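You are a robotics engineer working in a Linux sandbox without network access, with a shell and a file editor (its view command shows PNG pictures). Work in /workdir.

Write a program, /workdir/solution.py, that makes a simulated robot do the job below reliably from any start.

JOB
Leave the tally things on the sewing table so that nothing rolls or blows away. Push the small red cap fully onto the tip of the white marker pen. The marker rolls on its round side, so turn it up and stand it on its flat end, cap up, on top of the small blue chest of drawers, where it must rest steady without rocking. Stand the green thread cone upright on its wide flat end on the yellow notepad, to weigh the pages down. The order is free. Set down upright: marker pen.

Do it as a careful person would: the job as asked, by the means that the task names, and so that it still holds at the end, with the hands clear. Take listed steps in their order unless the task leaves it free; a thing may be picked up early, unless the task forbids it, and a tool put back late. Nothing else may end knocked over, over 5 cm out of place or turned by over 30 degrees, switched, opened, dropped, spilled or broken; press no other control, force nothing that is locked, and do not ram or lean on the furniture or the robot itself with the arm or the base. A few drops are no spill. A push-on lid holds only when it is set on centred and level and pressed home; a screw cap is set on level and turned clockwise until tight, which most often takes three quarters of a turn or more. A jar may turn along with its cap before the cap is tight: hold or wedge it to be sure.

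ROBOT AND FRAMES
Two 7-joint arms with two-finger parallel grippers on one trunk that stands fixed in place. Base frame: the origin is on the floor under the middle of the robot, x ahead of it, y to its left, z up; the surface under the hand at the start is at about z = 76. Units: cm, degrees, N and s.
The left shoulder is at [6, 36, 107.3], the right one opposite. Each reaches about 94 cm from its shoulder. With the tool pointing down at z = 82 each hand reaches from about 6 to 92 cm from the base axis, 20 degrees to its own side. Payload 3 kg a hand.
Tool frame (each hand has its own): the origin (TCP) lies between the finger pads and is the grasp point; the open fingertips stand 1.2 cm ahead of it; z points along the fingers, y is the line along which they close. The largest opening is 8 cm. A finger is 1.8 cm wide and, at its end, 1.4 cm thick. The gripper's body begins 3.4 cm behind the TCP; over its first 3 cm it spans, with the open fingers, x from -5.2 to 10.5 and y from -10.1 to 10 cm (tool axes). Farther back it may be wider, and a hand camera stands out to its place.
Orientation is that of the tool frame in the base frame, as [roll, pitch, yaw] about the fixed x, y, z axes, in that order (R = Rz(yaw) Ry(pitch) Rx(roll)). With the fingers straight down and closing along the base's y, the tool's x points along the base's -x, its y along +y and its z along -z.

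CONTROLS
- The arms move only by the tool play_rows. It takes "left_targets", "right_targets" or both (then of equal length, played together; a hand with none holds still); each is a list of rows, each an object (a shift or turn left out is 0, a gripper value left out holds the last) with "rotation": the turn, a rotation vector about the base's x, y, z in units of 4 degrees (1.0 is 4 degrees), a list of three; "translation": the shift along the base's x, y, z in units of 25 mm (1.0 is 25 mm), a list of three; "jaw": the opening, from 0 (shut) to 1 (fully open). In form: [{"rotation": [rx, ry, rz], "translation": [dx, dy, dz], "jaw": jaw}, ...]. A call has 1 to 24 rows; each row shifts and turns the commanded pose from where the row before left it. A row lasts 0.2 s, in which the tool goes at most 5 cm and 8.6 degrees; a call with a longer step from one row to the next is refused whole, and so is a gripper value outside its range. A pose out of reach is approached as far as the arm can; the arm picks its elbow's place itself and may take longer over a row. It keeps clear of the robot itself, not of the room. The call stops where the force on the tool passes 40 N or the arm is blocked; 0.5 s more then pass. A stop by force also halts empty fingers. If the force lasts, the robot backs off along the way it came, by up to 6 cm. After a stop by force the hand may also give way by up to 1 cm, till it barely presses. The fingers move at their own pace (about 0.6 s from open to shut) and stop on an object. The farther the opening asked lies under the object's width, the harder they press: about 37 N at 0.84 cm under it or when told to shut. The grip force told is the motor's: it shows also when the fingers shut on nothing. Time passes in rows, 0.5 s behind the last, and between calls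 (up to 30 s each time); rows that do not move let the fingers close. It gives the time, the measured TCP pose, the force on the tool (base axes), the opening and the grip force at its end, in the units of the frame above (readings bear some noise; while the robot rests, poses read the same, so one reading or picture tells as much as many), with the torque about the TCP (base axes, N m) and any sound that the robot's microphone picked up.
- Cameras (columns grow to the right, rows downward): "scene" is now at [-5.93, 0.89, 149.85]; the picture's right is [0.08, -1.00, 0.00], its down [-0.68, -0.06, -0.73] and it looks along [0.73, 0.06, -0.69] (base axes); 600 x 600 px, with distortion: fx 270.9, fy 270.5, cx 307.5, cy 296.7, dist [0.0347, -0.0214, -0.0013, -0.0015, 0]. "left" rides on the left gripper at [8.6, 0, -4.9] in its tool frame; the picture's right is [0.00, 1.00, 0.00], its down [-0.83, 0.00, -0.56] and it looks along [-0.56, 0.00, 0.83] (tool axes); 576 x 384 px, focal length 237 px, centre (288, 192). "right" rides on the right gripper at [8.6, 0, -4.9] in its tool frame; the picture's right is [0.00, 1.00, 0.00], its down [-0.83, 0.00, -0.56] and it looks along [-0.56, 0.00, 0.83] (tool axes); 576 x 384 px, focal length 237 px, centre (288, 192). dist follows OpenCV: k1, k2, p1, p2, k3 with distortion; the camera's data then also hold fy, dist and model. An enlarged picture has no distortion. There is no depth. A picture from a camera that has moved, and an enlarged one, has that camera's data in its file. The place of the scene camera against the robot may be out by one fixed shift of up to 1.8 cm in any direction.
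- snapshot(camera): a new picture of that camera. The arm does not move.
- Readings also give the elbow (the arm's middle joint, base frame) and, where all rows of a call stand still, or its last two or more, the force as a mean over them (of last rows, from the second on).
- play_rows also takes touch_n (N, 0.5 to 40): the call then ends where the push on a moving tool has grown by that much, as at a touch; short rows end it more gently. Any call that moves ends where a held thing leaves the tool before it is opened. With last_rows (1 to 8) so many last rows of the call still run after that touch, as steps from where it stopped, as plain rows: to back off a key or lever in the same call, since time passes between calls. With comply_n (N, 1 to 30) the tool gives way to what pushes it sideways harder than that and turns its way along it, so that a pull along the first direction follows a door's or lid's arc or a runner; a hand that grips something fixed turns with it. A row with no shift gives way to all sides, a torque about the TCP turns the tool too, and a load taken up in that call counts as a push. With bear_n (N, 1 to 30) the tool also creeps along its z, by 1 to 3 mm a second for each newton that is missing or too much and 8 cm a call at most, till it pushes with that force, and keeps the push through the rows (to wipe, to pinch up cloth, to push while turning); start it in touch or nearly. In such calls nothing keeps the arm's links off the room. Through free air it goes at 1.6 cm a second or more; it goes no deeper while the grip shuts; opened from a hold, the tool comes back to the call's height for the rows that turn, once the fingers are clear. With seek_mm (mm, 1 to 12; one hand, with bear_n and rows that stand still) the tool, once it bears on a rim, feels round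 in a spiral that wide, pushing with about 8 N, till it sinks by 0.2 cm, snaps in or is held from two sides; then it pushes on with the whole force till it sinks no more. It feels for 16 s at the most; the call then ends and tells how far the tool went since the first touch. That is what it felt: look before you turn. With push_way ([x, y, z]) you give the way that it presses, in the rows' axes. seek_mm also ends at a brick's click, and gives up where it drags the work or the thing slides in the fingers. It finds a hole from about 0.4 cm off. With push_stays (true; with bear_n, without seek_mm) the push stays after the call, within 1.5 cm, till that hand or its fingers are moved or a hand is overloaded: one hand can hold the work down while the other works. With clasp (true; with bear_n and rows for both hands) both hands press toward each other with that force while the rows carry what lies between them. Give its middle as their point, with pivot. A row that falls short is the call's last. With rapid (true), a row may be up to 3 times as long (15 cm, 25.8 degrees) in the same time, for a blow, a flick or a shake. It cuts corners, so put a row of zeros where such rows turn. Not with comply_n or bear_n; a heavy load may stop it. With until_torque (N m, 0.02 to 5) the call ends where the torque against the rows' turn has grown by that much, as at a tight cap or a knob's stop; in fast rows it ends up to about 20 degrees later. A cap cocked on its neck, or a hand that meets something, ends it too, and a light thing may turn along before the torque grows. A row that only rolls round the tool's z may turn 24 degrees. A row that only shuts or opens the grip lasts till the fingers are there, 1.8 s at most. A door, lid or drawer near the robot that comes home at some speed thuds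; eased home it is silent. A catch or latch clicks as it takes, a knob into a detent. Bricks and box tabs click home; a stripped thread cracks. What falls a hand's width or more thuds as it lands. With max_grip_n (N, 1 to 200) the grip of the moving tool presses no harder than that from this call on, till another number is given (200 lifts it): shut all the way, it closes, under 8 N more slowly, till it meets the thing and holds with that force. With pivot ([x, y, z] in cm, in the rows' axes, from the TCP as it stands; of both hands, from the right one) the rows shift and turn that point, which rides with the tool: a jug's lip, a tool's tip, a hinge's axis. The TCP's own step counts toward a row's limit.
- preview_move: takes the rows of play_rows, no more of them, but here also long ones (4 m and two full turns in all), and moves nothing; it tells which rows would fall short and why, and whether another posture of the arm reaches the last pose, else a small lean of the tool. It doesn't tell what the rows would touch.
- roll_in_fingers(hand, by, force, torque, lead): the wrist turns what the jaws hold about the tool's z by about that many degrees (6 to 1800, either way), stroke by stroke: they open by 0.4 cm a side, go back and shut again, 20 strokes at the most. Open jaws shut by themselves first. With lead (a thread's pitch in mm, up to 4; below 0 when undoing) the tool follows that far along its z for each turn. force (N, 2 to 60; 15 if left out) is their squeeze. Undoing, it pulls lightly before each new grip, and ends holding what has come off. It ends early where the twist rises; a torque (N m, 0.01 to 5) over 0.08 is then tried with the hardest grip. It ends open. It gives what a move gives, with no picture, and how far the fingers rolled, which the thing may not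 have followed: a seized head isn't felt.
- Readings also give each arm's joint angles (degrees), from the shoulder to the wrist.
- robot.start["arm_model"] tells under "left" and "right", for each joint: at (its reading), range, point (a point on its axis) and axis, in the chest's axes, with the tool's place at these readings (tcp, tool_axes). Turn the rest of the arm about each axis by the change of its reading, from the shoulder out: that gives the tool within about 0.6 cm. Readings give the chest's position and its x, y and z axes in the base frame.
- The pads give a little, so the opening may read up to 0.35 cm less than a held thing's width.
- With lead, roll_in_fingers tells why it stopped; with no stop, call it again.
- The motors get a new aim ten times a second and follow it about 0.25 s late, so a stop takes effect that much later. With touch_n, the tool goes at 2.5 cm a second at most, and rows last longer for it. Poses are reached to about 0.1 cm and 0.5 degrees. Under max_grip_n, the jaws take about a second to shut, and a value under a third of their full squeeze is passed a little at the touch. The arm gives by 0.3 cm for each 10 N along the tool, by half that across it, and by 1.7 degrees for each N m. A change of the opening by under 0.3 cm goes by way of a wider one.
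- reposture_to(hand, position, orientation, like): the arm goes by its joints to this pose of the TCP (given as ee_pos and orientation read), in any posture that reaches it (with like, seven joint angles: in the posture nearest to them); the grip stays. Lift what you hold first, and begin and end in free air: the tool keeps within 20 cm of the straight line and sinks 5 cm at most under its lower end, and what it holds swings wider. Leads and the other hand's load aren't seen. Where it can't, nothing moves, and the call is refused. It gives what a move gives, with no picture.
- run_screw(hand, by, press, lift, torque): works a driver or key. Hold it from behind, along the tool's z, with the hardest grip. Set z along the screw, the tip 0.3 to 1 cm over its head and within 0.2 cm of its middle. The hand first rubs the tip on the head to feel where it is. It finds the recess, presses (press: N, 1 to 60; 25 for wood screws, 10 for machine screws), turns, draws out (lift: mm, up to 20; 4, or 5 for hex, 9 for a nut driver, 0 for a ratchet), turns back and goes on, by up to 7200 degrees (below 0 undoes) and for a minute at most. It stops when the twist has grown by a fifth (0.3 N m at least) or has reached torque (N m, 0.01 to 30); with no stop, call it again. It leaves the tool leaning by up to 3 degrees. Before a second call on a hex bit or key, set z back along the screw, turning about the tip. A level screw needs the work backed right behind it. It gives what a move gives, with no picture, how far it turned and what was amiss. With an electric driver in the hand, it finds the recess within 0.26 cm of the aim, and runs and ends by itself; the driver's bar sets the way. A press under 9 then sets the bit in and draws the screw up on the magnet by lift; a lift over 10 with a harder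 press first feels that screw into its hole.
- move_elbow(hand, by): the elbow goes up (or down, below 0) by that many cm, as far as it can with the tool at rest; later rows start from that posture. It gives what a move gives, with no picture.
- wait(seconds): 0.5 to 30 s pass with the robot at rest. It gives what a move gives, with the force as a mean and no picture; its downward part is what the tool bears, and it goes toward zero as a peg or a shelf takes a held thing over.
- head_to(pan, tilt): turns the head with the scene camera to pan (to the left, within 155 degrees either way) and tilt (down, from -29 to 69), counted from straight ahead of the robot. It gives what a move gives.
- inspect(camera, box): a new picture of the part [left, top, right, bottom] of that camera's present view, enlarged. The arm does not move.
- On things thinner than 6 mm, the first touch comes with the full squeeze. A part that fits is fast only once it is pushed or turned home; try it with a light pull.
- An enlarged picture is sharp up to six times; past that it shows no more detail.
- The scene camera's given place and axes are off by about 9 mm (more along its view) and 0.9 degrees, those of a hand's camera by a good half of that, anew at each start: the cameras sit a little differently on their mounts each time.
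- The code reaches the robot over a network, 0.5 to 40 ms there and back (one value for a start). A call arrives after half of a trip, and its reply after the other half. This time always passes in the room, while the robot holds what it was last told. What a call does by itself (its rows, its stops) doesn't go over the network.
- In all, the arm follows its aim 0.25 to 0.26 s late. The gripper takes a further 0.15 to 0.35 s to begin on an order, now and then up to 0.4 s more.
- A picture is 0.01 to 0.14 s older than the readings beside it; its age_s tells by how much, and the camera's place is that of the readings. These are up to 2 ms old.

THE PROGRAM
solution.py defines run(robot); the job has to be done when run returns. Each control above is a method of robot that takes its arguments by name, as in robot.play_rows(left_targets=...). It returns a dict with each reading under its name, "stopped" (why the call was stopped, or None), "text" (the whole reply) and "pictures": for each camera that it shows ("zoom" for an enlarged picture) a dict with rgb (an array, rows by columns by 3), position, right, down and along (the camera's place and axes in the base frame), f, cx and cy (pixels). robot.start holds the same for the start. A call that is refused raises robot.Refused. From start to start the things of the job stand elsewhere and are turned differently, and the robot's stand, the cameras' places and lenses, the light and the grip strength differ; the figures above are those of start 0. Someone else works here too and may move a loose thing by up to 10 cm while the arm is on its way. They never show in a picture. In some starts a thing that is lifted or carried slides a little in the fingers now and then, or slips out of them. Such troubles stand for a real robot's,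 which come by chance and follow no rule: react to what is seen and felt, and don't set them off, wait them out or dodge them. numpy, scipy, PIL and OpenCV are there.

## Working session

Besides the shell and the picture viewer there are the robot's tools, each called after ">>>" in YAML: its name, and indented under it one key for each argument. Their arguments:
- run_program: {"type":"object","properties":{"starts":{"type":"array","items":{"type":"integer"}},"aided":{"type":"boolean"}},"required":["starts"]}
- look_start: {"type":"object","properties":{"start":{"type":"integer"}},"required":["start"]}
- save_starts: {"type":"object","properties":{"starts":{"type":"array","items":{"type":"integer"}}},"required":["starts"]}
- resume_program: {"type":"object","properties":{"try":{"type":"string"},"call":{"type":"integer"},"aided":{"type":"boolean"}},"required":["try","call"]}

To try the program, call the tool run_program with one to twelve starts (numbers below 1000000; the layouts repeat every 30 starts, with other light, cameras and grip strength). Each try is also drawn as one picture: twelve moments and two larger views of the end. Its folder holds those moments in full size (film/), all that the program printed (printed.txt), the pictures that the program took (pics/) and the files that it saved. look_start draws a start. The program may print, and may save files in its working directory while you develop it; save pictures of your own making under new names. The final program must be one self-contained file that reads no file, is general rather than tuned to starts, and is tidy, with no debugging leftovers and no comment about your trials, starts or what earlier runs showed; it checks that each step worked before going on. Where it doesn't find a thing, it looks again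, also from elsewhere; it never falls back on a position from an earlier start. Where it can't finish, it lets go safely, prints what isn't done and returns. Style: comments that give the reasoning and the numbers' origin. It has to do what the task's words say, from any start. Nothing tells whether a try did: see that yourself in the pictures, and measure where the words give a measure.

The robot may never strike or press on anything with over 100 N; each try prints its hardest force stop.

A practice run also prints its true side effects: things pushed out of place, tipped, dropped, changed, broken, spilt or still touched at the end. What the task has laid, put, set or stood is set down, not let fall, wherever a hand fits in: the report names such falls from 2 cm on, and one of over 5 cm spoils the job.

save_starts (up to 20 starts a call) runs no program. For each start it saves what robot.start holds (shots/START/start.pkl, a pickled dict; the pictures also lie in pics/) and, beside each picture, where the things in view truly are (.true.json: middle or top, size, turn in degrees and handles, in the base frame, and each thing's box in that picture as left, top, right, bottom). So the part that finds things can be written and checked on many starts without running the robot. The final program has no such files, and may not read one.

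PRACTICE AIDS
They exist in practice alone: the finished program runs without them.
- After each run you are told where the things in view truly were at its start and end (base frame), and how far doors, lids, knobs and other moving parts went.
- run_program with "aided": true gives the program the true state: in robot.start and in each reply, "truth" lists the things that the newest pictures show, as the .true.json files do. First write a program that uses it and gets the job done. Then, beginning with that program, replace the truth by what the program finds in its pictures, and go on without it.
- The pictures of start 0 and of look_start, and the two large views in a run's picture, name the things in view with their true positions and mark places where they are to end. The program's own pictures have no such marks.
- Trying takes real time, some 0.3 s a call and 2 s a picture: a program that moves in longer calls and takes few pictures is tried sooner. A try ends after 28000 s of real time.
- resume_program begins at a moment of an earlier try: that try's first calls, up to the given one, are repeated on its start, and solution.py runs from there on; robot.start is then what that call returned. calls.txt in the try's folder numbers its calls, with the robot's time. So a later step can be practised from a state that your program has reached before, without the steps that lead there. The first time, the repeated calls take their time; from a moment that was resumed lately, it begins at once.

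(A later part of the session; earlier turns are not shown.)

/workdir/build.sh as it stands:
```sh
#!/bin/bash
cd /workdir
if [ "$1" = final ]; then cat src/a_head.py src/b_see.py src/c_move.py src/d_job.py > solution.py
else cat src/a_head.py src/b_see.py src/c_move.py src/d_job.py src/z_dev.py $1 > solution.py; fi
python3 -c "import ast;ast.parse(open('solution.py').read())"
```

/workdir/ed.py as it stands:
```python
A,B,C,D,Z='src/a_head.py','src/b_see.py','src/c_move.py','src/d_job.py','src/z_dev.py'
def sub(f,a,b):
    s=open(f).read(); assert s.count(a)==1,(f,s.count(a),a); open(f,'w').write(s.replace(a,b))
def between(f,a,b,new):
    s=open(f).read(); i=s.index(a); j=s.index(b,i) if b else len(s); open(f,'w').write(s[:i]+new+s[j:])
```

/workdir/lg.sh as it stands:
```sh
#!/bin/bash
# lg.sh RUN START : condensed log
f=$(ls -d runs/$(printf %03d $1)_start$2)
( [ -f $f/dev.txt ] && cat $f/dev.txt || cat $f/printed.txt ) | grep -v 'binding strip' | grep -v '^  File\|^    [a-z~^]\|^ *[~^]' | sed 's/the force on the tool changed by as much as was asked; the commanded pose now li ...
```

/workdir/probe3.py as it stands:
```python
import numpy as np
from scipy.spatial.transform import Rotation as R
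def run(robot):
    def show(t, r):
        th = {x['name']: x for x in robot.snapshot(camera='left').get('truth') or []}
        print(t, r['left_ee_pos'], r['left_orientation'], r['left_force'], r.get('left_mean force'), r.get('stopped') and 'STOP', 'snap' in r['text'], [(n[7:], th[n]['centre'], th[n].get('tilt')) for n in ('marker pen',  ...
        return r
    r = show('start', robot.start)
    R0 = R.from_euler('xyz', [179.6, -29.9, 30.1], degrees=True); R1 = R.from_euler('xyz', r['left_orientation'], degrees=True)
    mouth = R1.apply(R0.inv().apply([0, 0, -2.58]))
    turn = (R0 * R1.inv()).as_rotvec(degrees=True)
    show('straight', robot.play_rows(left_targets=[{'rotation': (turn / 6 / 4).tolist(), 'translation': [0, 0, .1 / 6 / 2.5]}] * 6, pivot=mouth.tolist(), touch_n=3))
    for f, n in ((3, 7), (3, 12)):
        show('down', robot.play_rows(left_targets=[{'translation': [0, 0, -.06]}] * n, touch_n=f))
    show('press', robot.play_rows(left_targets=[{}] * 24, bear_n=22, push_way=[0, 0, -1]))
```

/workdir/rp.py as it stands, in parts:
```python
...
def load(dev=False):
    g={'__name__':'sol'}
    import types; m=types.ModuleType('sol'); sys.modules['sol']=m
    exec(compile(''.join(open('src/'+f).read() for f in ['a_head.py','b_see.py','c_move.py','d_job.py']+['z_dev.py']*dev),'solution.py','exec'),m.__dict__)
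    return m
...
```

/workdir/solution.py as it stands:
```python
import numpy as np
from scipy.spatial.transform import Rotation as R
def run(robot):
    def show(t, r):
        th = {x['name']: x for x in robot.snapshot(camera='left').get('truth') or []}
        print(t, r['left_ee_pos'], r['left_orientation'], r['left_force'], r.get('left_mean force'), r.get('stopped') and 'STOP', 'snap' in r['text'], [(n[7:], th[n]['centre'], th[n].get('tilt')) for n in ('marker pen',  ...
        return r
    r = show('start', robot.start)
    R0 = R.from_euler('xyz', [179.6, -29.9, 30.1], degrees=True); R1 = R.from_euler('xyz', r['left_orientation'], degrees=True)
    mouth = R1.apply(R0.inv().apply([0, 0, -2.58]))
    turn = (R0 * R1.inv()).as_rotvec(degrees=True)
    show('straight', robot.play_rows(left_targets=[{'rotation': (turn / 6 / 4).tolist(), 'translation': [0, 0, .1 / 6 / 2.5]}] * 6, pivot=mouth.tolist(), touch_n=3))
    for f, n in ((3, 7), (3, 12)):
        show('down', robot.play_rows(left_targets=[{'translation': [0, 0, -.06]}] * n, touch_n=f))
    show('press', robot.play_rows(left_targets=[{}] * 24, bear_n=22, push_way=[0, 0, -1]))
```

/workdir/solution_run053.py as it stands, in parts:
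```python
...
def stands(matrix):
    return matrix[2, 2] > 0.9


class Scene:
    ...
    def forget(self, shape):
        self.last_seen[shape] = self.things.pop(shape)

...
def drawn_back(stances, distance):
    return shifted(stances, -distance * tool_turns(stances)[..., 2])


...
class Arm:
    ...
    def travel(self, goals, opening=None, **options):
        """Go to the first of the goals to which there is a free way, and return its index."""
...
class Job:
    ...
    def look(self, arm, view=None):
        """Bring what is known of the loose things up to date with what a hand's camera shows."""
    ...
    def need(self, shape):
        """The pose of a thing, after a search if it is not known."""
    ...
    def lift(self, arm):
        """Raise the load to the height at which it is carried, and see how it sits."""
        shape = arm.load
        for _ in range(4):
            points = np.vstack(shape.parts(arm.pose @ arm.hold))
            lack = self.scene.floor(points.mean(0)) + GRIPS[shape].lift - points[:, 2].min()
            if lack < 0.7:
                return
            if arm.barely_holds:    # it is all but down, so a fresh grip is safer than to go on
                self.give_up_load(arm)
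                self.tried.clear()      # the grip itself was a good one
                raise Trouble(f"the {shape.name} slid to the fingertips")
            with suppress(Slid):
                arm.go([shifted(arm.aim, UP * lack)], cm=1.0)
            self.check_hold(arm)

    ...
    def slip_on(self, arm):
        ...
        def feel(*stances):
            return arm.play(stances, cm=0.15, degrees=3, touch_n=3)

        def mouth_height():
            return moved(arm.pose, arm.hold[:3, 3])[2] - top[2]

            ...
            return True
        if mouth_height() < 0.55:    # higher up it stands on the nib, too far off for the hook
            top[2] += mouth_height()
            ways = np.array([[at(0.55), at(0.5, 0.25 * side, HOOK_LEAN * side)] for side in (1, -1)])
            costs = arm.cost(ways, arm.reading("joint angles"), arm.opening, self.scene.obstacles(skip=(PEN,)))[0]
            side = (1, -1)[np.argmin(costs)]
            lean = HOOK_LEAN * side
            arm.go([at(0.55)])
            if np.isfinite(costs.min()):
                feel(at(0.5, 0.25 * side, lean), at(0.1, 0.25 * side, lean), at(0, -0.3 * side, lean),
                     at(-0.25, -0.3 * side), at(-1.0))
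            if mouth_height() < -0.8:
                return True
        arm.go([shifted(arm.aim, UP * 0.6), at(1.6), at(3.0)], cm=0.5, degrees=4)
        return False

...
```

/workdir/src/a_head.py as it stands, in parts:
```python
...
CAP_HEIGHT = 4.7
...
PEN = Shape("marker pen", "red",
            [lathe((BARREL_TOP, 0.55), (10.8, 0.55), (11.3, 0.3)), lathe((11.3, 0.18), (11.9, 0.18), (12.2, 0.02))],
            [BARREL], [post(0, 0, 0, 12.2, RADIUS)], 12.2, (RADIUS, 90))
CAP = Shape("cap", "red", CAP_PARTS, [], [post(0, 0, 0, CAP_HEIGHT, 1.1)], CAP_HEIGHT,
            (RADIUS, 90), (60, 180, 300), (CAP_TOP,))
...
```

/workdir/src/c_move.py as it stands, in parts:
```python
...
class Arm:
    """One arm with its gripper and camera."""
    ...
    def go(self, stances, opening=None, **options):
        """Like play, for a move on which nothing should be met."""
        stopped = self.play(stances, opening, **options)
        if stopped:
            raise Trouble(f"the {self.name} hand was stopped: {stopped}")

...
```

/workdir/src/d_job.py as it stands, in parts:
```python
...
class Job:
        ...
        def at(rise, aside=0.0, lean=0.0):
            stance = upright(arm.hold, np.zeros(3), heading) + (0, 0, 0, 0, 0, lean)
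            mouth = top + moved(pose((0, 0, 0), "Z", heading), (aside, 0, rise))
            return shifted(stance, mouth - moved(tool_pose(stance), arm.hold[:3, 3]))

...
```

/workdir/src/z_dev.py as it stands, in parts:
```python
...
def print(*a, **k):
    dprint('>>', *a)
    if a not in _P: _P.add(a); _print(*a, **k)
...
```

```bash
cd /workdir && ./build.sh final && cat > t_first.py <<'EOF'
import pickle,glob,numpy as np
n=0;straight=0
for f in sorted(glob.glob('runs/*/log.pkl')):
    if int(f[5:8])<14: continue
    try: start,log=pickle.load(open(f,'rb'))
    except Exception: continue
    out=[]
    for i,(name,k,r) in enumerate(log):
        if name=='play_rows' and k.get('touch_n')==3:
            th={t['name']:t for t in r.get('truth') or []}; rows=k.get('left_targets') or k.get('right_targets')
            hook=max(np.linalg.norm(x.get('rotation',0)) for x in rows)>.3
            z=th.get('marker cap',{}).get('centre',[0,0,np.nan])[2]-89.6
            out.append(('H' if hook else 's')+('!' if r['stopped'] else '')+'%.1f'%z+('/%s/%s'%(th.get('marker cap',{}).get('tilt'),th.get('marker pen',{}).get('tilt')) if hook else ''))
    if out:
        n+=1
        if len(out)==2: straight+=1
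        else: print(f[5:-8],' '.join(out))
print(n,straight)
EOF
python3 t_first.py
```

```text
015_start0 s!0.0 H-0.2/7/1 H-1.0/1/2
016_start1 s!0.9 s!0.0 H-0.4/3/1 H-0.9/0/3
016_start2 s!0.1 H-0.2/16/1 H-0.9/5/1
016_start4 s!0.0 H-0.1/8/1 H-0.9/1/1
017_start10 s!0.0 H-0.2/7/1 H-0.9/0/0
017_start3 s!0.0 H-0.2/7/1 H-0.9/0/1
017_start6 s!0.0 H-0.2/3/2 H-1.0/0/1
017_start7 s!0.0 H-0.1/7/0 H-0.9/0/2
017_start8 s!0.0 H-0.2/5/2 H-0.9/0/0
017_start9 s!0.0 H-0.2/5/1 H-0.9/1/1
018_start12 s!0.0 H-0.3/0/3 s-0.8
018_start13 s!0.0 H-0.3/0/0 s-0.9
018_start14 s!0.0 H-0.2/7/0 H-0.9/1/4
018_start5 s!0.0 H-0.2/0/0 s-0.9
019_start15 s!0.0 H-0.4/0/1 s-1.0
019_start16 s!0.0 H-0.2/1/1 s-1.0
019_start17 s!0.0 H-0.2/1/1 s-1.0
019_start18 s!0.0 H-0.3/0/0 s-0.9
019_start19 s!0.0 H-0.2/1/1 s-0.8
019_start20 s!0.0 H-0.2/1/1 s-1.0
019_start21 s!0.0 H-0.3/1/1 s-1.0
020_start22 s!0.0 H-0.4/0/1 s-1.0
020_start23 s!0.0 H!0.0/2/1 s!0.0 H-0.2/0/1 s-0.9
020_start24 s!0.0 H-0.3/1/1 s-1.0
020_start25 s!0.0 H-0.3/0/0 s-1.0
020_start26 s!0.0 H-0.4/1/0 s-1.2
020_start27 s!0.0 H-0.2/0/0 s-1.0
021_start11 s!0.0 H-0.3/0/1 s-0.9
021_start14 s!0.0 H-0.3/5/1 H-1.1/0/1
021_start28 s!0.0 H-0.3/1/1 s-0.8
021_start29 s!0.0 H-0.3/1/3 s-1.0
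021_start5 s!0.0 H-0.3/1/3 s-1.0
022_start1 s!0.0 H0.0/0/4 s-0.8
022_start4 s!0.0 H-0.4/0/1 s-1.0
025_start113 s!0.0 H-0.2/1/3 s-0.9
025_start115 s!0.0 H-0.3/1/2 s-0.8
025_start30 s!0.0 H-0.3/1/1 s-1.0
025_start31 s!0.0 H-0.3/0/1 s-1.1
025_start32 s!0.0 H-0.4/2/0 s-0.9
025_start33 s!0.9 s!0.0 H-0.2/2/1 s-0.9
025_start34 s!0.0 H-0.2/0/1 s-1.0
025_start35 s!0.0 H-0.3/1/1 s-0.9
025_start36 s!0.0 H-0.3/1/1 s-1.0
025_start37 s!0.0 H-0.1/0/1 s-0.9
026_start1 s!0.0 H-0.2/1/3 s-0.9
026_start3 s!0.0 H-0.2/3/2 H-0.9/0/2
026_start5 s!0.0 H-0.3/0/2 s-0.9
029_start38 s!0.0 H-0.4/0/0 s-1.0
029_start39 s!0.0 H-0.2/1/1 s-0.9
029_start40 s!0.0 H-0.2/0/0 s-1.0
029_start41 s!0.0 H-0.3/0/1 s-0.9
029_start42 s!0.0 H-0.2/1/4 s-0.8
029_start43 s!0.0 H-0.3/1/2 s-1.0
029_start44 s!0.0 H-0.2/7/1 H-0.9/0/0
029_start45 s!0.0 H-0.2/1/2 s-0.9
029_start47 s!0.0 H-0.4/0/1 s-1.0
029_start48 s!0.0 H-0.4/1/1 s-1.0
029_start49 s!0.0 H-0.3/1/3 s-1.0
030_start103 s!0.0 H-0.2/0/3 s-0.9
030_start115 s!0.0 H-0.3/1/2 s-0.8
030_start46 s!0.0 H-0.4/1/0 s-1.0
030_start52 s!0.0 H-0.3/0/0 s-0.9
030_start54 s!0.0 H-0.3/0/1 s-1.0
030_start55 s!0.0 H-0.3/1/3 s-0.9
030_start62 s!0.0 H-0.2/1/1 s-0.9
030_start71 s!0.0 H-0.4/1/0 s-1.0
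030_start73 s!0.1 H-0.1/11/2 H-0.8/3/1
030_start74 s!0.0 H-0.2/3/3 H-0.8/0/2
030_start76 s!0.0 H-0.3/1/0 s-0.9
031_start50 s!0.0 H-0.4/0/0 s-0.8
031_start51 s!0.0 H-0.2/1/1 s-0.9
031_start53 s!0.0 H-0.1/0/1 s-1.0
031_start56 s!0.0 H-0.1/0/3 s-0.9
031_start57 s!0.0 H-0.5/0/0 s-1.0
031_start58 s!0.0 H-0.1/13/1 H-0.9/1/3
031_start59 s!0.0 H-0.1/12/0 H-0.8/5/4
031_start60 s!0.0 H-0.3/0/0 s-0.9
031_start61 s!0.0 H-0.2/0/2 s-0.9
031_start63 s!0.0 H-0.2/0/0 s-0.9
031_start64 s!0.0 H-0.2/0/2 s-1.0
031_start65 s!0.0 H-0.2/0/3 s-0.8
032_start66 s!0.0 H-0.1/0/1 s-1.0
032_start67 s!0.0 H-0.2/0/0 s-0.9
032_start68 s!0.0 H-0.3/0/1 s-0.8
032_start69 s!0.0 H-0.2/0/3 s-0.9
032_start70 s!0.0 H-0.1/1/1 s-0.9
032_start72 s!0.0 H-0.3/0/0 s-0.9
032_start75 s!0.0 H-0.2/1/4 s-0.9
032_start77 s!0.0 H-0.4/0/3 s-0.9
032_start78 s!0.0 H-0.2/0/2 s-0.9
032_start79 s-0.9
032_start81 s!0.0 H-0.3/0/0 s-1.0
033_start80 s!0.0 H-0.1/12/1 H-0.9/1/3
033_start82 s!0.0 H-0.5/1/0 s-1.0
033_start83 s!0.0 H-0.2/1/1 s-0.9
033_start84 s!0.0 H-0.4/0/0 s-0.9
033_start85 s!0.0 H-0.3/0/2 s-1.0
033_start86 s!0.0 H-0.2/0/0 s-1.0
033_start90 s!0.0 H-0.3/0/1 s-1.0
033_start91 s!0.0 H-0.1/0/4 s-0.9
033_start92 s!0.0 H-0.3/1/2 s-0.9
035_start130 s!0.0 H-0.2/0/1 s-0.9
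035_start131 s!0.0 H-0.1/0/3 s-0.9
035_start132 s!0.0 H-0.2/1/3 s-0.9
035_start133 s!0.0 H-0.1/0/1 s-0.9
035_start135 s!0.0 H-0.2/0/1 s-0.9
035_start93 s!0.0 H-0.4/0/1 s-1.0
035_start94 s!0.0 H-0.4/1/1 s-0.9
035_start95 s!0.0 H-0.3/0/0 s-1.0
035_start96 s!0.0 H-0.3/0/3 s-0.9
035_start97 s!0.0 H-0.3/1/1 s-1.0
035_start98 s!0.0 H-0.2/12/0 H-1.0/2/0
035_start99 s!0.0 H-0.2/11/2 H-0.9/1/2
037_start10 s!0.0 H-0.1/0/2 s-1.0
037_start15 s!0.0 H-0.2/1/1 s-0.9
037_start16 s!0.0 H-0.3/1/0 s-1.0
037_start27 s!0.0 H-0.3/1/1 s-1.0
037_start7 s!0.0 H-0.3/1/1 s-0.9
038_start15 s!0.0 H-0.2/0/1 s-0.9
038_start22 s!0.1 H-0.2/7/1 H-0.9/4/2
038_start26 s!0.0 H-0.1/0/1 s-1.0
046_start12 s!0.0 H!-0.1/10/1 s!0.0 H-0.4/0/1 s-1.0 s!-2.3
047_start16 s-0.8 s!-2.5 s!0.0 H-0.3/0/2 s-1.0 s!-2.3
047_start7 s-1.1 s!-2.5 s!0.0 H-0.2/2/2 s-0.9 s!-2.3
049_start3037 s!0.0 H-0.1/1/1 s-0.9 s!-2.3
049_start3044 s!0.0 H-0.2/7/0 H-1.0/1/0 s!-2.3
126 0
```

```bash
cd /workdir && cat > e36.py <<'EOF'
from ed import *
sub(D,'''            if np.isfinite(costs.min()):
                feel(at(0.5, 0.25 * side, lean), at(0.1, 0.25 * side, lean), at(0, -0.3 * side, lean),
                     at(-0.25, -0.3 * side), at(-1.0))
''','''            if np.isfinite(costs.min()) and feel(at(0.5, 0.25 * side, lean), at(0.1, 0.25 * side, lean),
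                                                 at(0, -0.3 * side, lean), at(-0.25, -0.3 * side), at(-1.0)):
                # The neck may be wedged in the mouth, and the pen would then be lifted along. Under a
                # straight push it comes free with a jerk, which itself stops the hand once more.
                arm.go([at(mouth_height() + 0.1)], degrees=3)
                if feel(at(-1.0)):
                    feel(at(-1.0))
''')
sub(D,'''        for _ in range(4):
            if not stands(self.need(PEN)):
''','''        for _ in range(4):
            if PEN not in self.scene.things:    # it may have been moved to where cap and fingers hide it
                with suppress(Slid):
                    arm.travel([drawn_back(arm.aim, CAP_HEIGHT)])
                self.look(arm)
            if not stands(self.need(PEN)):
''')
EOF
python3 e36.py; sed -i "s/'translation': \[0, 0, .1 \/ 6 \/ 2.5\]/'translation': [.19 \/ 15, .19 \/ 15, .1 \/ 15]/" probe3.py; grep -n straight probe3.py | cut -c1-200; cp probe3.py solution.py; cat src/x_miss.py
```

```text
12:    show('straight', robot.play_rows(left_targets=[{'rotation': (turn / 6 / 4).tolist(), 'translation': [.19 / 15, .19 / 15, .1 / 15]}] * 6, pivot=mouth.tolist(), touch_n=3))

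# fault injection: the first try at capping is aimed 1.5 cm beside the pen
_slip2 = Job.slip_on
_I = {'done': False}
def _islip(self, arm):
    if not _I['done']:
        _I['done'] = True
        a = int(abs(self.link.robot.start['left_ee_pos'][0]) * 100) % 8 * 45
        self.scene.things[PEN] = pose(moved(pose((0, 0, 0), 'Z', a), (1.5, 0, 0))) @ self.scene.things[PEN]
        _print('INJECT miss toward', a)
    return _slip2(self, arm)
Job.slip_on = _islip
```

>>> resume_program:
  try: "053_start3054"
  call: 102
  aided: true

```text
start 3054: the program ran to its end; ended at 163 s after 9 calls; force stops 0; side effects: marker/cap is still touched; picture: runs/058_start3054/film.png
truly, at the start (base frame, cm): marker pen middle [61.8, 30.9, 76.9], turned 124.0 degrees; small parts chest middle [81.3, 24.4, 82.1], turned 153.0 degrees; green thread cone middle [57.0, -34.8, 82.0], turned -105.0 degrees; tally pad middle [77.0, -24.8, 76.4], turned -16.0 degrees; red thread cone middle [73.5, -4.0, 89.0], turned -180.0 degrees; marker cap middle [58.0, 19.8, 78.3], turned -180.0 degrees; handwheel middle [88.3, 19.5, 96.2], turned to 0.0 degrees (shut 0.0, open 360.0); upper parts drawer middle [80.6, 24.7, 83.7], slid to 0.0 (shut 0.0, open 11.0)
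truly, at the end (base frame, cm): marker pen middle [64.1, 30.7, 82.1], turned -97.0 degrees; small parts chest middle [81.3, 24.4, 82.1], turned 153.0 degrees; green thread cone middle [76.8, -26.1, 82.8], turned -135.0 degrees; tally pad middle [77.0, -24.8, 76.4], turned -16.0 degrees; marker cap middle [64.0, 30.5, 87.1], turned 140.0 degrees; upper parts drawer middle [80.6, 24.7, 83.7], slid to 0.0 (shut 0.0, open 11.0); lower parts drawer middle [80.6, 24.7, 77.9], slid to 0.0 (shut 0.0, open 11.0); handwheel middle [88.3, 19.5, 96.2], turned to 0.0 degrees (shut 0.0, open 360.0); reverse lever middle [96.2, 26.1, 86.8], turned to -0.0 degrees (shut 0.0, open 25.0); red thread cone middle [73.5, -4.0, 89.0], turned -180.0 degrees
truly, parts that move: handwheel turns from 0 (shut) to 360 (open) degrees: 0 at the start, 0 to 0 on the way, 0 at the end; upper parts drawer slides from 0 (shut) to 110 (open) mm: 0 at the start, 0 to 0 on the way, 0 at the end; lower parts drawer slides from 0 (shut) to 110 (open) mm: 0 at the start, 0 to 0 on the way, 0 at the end; reverse lever turns from 0 (shut) to 25 (open) degrees: -0 at the start, -0 to -0 on the way, -0 at the end
start [64.51, 31.03, 89.55] [179.9, -13.6, 30.3] [0.1, 0.2, 1.1] None STOP False [('pen', [63.6, 30.4, 82.1], 4), ('cap', [64.3, 30.8, 89.4], 16)]
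straight [64.04, 30.84, 89.81] [-180.0, -30.4, 29.7] [-0.4, -0.5, -0.2] None None False [('pen', [64.5, 31.1, 82.3], 7), ('cap', [63.9, 30.7, 89.6], 0)]
down [64.07, 30.86, 89.12] [-180.0, -30.3, 29.7] [-0.4, -0.6, 0.1] None STOP False [('pen', [64.1, 30.9, 82.1], 1), ('cap', [63.9, 30.7, 88.9], 0)]
down [64.15, 30.74, 87.45] [-180.0, -30.3, 29.7] [-0.1, 1.0, 1.7] None STOP False [('pen', [64.1, 30.7, 82.1], 0), ('cap', [63.9, 30.6, 87.3], 0)]
press [64.2, 30.7, 87.29] [180.0, -30.7, 29.6] [0.0, 0.3, 23.0] [-1.06, 0.38, 21.01] None True [('pen', [64.1, 30.7, 82.1], 0), ('cap', [64.0, 30.5, 87.1], 0)]
```

```bash
cd /workdir && cat > src/x_wedge.py <<'EOF'

# fault injection: lose sight of the pen once, and cut the hook short once
_I = set()
Job.cone_step = lambda self: True
_fo = Job.focus
def _ifocus(self, arm, shape, picture=None):
    if shape is PEN and arm.load is CAP and 'f' not in _I:
        _I.add('f'); self.scene.forget(PEN); _print('INJECT pen lost'); return False
    return _fo(self, arm, shape, picture)
Job.focus = _ifocus
_pl = Arm.play
def _iplay(self, stances, *a, **k):
    if len(stances) == 5 and k.get('touch_n') == 3 and 'h' not in _I:
        _I.add('h'); _print('INJECT hook cut short')
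        _pl(self, [*stances[:3], stances[2] + 0.3 * (stances[3] - stances[2])], *a, **k); return 'stop'
    return _pl(self, stances, *a, **k)
Arm.play = _iplay
EOF
./build.sh src/x_wedge.py
```

```text
(no output)
```

>>> run_program:
  starts: [23,28]
  aided: true

```text
start 23: the program ran to its end; ended at 161 s after 110 calls; force stops 0; side effects: none; picture: runs/059_start23/film.png
truly, at the start (base frame, cm): marker pen middle [66.8, 25.9, 76.9], turned 124.0 degrees; small parts chest middle [82.0, 7.5, 82.1], turned -53.0 degrees; green thread cone middle [64.0, -31.4, 82.0], turned 23.0 degrees; tally pad middle [85.9, -34.0, 76.4], turned 87.0 degrees; marker cap middle [63.0, 14.8, 78.3], turned -180.0 degrees; red thread cone middle [78.5, -9.0, 89.0], turned -180.0 degrees; handwheel middle [93.3, 14.5, 96.2], turned to 0.0 degrees (shut 0.0, open 360.0)
truly, at the end (base frame, cm): marker pen middle [82.1, 7.3, 94.3], turned -86.0 degrees; small parts chest middle [82.0, 7.5, 82.1], turned -53.0 degrees; green thread cone middle [64.0, -31.4, 82.0], turned 23.0 degrees; tally pad middle [85.9, -34.0, 76.4], turned 87.0 degrees; marker cap middle [82.2, 7.2, 99.3], turned -142.0 degrees; red thread cone middle [78.5, -9.0, 89.0], turned -180.0 degrees; handwheel middle [93.3, 14.5, 96.2], turned to 0.0 degrees (shut 0.0, open 360.0)
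truly, parts that move: handwheel turns from 0 (shut) to 360 (open) degrees: 0 at the start, 0 to 0 on the way, 0 at the end; reverse lever turns from 0 (shut) to 25 (open) degrees: -0 at the start, -0 to -0 on the way, -0 at the end; stitch length dial turns from -105 (shut) to 105 (open) degrees: -15 at the start, -15 to -15 on the way, -15 at the end; power switch turns from -40 (shut) to 40 (open) degrees: 40 at the start, 40 to 40 on the way, 40 at the end; bobbin winder latch turns from -35 (shut) to 10 (open) degrees: -35 at the start, -35 to -35 on the way, -35 at the end; speed dial turns from -90 (shut) to 90 (open) degrees: 0 at the start, 0 to 0 on the way, 0 at the end; needle lamp switch turns from -40 (shut) to 40 (open) degrees: -40 at the start, -40 to -40 on the way, -40 at the end; bobbin winder spindle turns from 0 (shut) to 360 (open) degrees: 0 at the start, 0 to 0 on the way, 0 at the end
INJECT pen lost
INJECT hook cut short
Done.

start 28: the program ran to its end; ended at 170 s after 119 calls; force stops 0; side effects: none; picture: runs/059_start28/film.png
truly, at the start (base frame, cm): marker pen middle [61.9, 30.9, 76.9], turned 124.0 degrees; small parts chest middle [77.3, 14.7, 82.1], turned -88.0 degrees; green thread cone middle [55.8, -32.6, 82.0], turned -38.0 degrees; tally pad middle [73.4, -26.1, 76.4], turned -176.0 degrees; red thread cone middle [73.5, -4.0, 89.0], turned 180.0 degrees; marker cap middle [58.0, 19.8, 78.3], turned 180.0 degrees; upper parts drawer middle [77.3, 13.9, 83.7], slid to 0.0 (shut 0.0, open 11.0)
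truly, at the end (base frame, cm): marker pen middle [77.6, 15.0, 94.3], turned -11.0 degrees; small parts chest middle [77.3, 14.7, 82.1], turned -88.0 degrees; green thread cone middle [55.8, -32.6, 82.0], turned -38.0 degrees; tally pad middle [73.4, -26.1, 76.4], turned -176.0 degrees; red thread cone middle [73.5, -4.0, 89.0], turned 180.0 degrees; marker cap middle [77.4, 14.9, 99.3], turned 129.0 degrees
truly, parts that move: upper parts drawer slides from 0 (shut) to 110 (open) mm: 0 at the start, 0 to 0 on the way, 0 at the end; lower parts drawer slides from 0 (shut) to 110 (open) mm: 0 at the start, 0 to 0 on the way, 0 at the end; handwheel turns from 0 (shut) to 360 (open) degrees: 0 at the start, 0 to 0 on the way, 0 at the end; reverse lever turns from 0 (shut) to 25 (open) degrees: -0 at the start, -0 to -0 on the way, -0 at the end; stitch length dial turns from -105 (shut) to 105 (open) degrees: -15 at the start, -15 to -15 on the way, -15 at the end; bobbin winder latch turns from -35 (shut) to 10 (open) degrees: -35 at the start, -35 to -35 on the way, -35 at the end
INJECT pen lost
INJECT hook cut short
Done.
```

```bash
cd /workdir && for s in 23 28; do ./lg.sh 59 $s 150 | grep -B14 -A4 'slip_on' | grep -v 'check_hold'; echo; done; ./build.sh final && awk 'length>120{print FILENAME": "FNR": "length}' solution.py; grep -n 'DEV\|INJECT\|open(\|pickle\|truth' solution.py; cp -r src src_bak14; cp solution.py solution_run060.py; cd runs/053_start3050/pics; ls *.png | tr '\n' ' '
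```

```text
#50 travel 0.9s left #0 [ 74.06 23.74 92.89 -60. -0.05 -12.83] q [-24 36 38 100 -17 43 -42] t=79.0
#51 look 0.5s left chest [-0.12 -0.07] | green [0.16 0.04] | notep [0.98 0.] | marke [-0.04 -0.17]
#54 travel 0.9s left #0 [ 73.54 24.64 97.47 -60. -0.05 -12.83] q [-27 31 40 101 -13 47 -44] t=83.0
#57 look 0.8s left chest [-0.12 -0.07] | green [0.16 0.04] | notep [0.98 0.] | marke [-0.05 0.03]
#59 travel 0.9s left #0 [ 74.04 23.96 94.21 -60. -0.06 -12.77] q [-25 35 38 100 -16 44 -43] t=86.6
#61 travel 0.9s left #0 [ 74.04 23.95 92.89 -60. -0.18 -13.28] q [-25 36 38 101 -16 42 -43] t=89.1
#62 look 0.5s left chest [-0.12 -0.07] | green [0.16 0.04] | notep [0.98 0.] | marke [-0.05 0.03]
#63 focus 0.2s marker pen True [-0.13 0.09] tilt 0.0/0 at [74.2, 23.8, 82.1]
 #65 STOP stopped in row 14 (left hand): TOUCH []
 #74 STOP stopped in row 2 (left hand): TOUCH []
 #75 STOP stopped in row 3 (left hand): TOUCH []
#76 slip_on 0.1s False pen [74.4, 23.6, 82.1] 0 cap [74.1, 23.7, 92.6]
#77 travel 0.7s left #0 [ 73.96 24.02 94.2 -60. -0.11 -13.19] q [-25 35 38 100 -15 45 -44] t=109.7
#79 travel 0.8s left #0 [ 73.97 24.01 92.89 -60. -0.15 -13.53] q [-25 36 38 100 -15 42 -44] t=112.0
#80 look 0.6s left chest [-0.12 -0.07] | green [0.16 0.04] | notep [0.98 0.] | marke [-0.33 0.29]
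#81 focus 0.2s marker pen True [-0.09 0.04] tilt 0.0/0 at [74.4, 23.6, 82.1]
 #83 STOP stopped in row 13 (left hand): TOUCH []
#86 slip_on 0.0s True pen [74.3, 23.5, 82.1] 2 cap [74.2, 23.5, 88.7]
 #87 STOP stopped in row 13 (left hand): TOUCH []
 #88 STOP None ['heard: snap']
#89 press_home 0.0s 

#60 travel 0.7s left #0 [66.79 30.18 92.73 90. 0.26 30.53] q [-24 24 25 113 27 50 70] t=91.6
#61 look 0.4s left chest [0.34 0.43] | notep [0.29 1.34] | green [0.49 0.01] | marke [ 0.11 -0.01]
#64 travel 1.1s left #0 [66.81 32.57 96.78 90. 0.26 30.53] q [-26 20 24 111 27 56 70] t=95.0
#66 look 0.5s left chest [0.34 0.43] | notep [0.29 1.34] | green [0.49 0.01] | marke [0.1 0.01]
#68 travel 0.6s left #0 [66.79 29.14 94.03 90. 0.35 30.6 ] q [-23 23 25 113 28 50 71] t=98.0
#70 travel 0.9s left #0 [66.79 30.2 92.74 90. 0.37 30.62] q [-24 24 24 113 28 50 70] t=100.2
#71 look 0.2s left chest [0.34 0.43] | notep [0.29 1.34] | green [0.49 0.01] | marke [0.1 0.01]
#72 focus 0.2s marker pen True [ 0.12 -0.02] tilt 0.0/0 at [66.7, 29.3, 82.1]
 #74 STOP stopped in row 13 (left hand): TOUCH []
 #83 STOP stopped in row 6 (left hand): TOUCH []
#84 slip_on 0.1s True pen [66.7, 29.3, 82.1] 0 cap [66.7, 29.5, 88.8]
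 #85 STOP stopped in row 12 (left hand): TOUCH []
 #86 STOP None ['heard: snap']
#87 press_home 0.0s 

000_left.png 000_right.png 000_scene.png 001_zoom.png 002_zoom.png 003_zoom.png 006_right.png 007_zoom.png 009_zoom.png 012_zoom.png 020_zoom.png 053_zoom.png 054_right.png 064_right.png 065_zoom.png 068_right.png 071_left.png 072_zoom.png 075_zoom.png 079_left.png 080_zoom.png 083_left.png 084_zoom.png 087_left.png 088_zoom.png 090_left.png 092_zoom.png 095_left.png 096_zoom.png 099_zoom.png 116_left.png 117_zoom.png 120_left.png 121_zoom.png 123_zoom.png 125_zoom.png 130_zoom.png 139_zoom.png 140_left.png 146_left.png 147_zoom.png 152_left.png 153_zoom.png 155_zoom.png 157_zoom.png 162_zoom.png 170_zoom.png 173_left.png 174_zoom.png 185_zoom.png 195_zoom.png 196_left.png 203_left.png 204_zoom.png 206_left.png 
```

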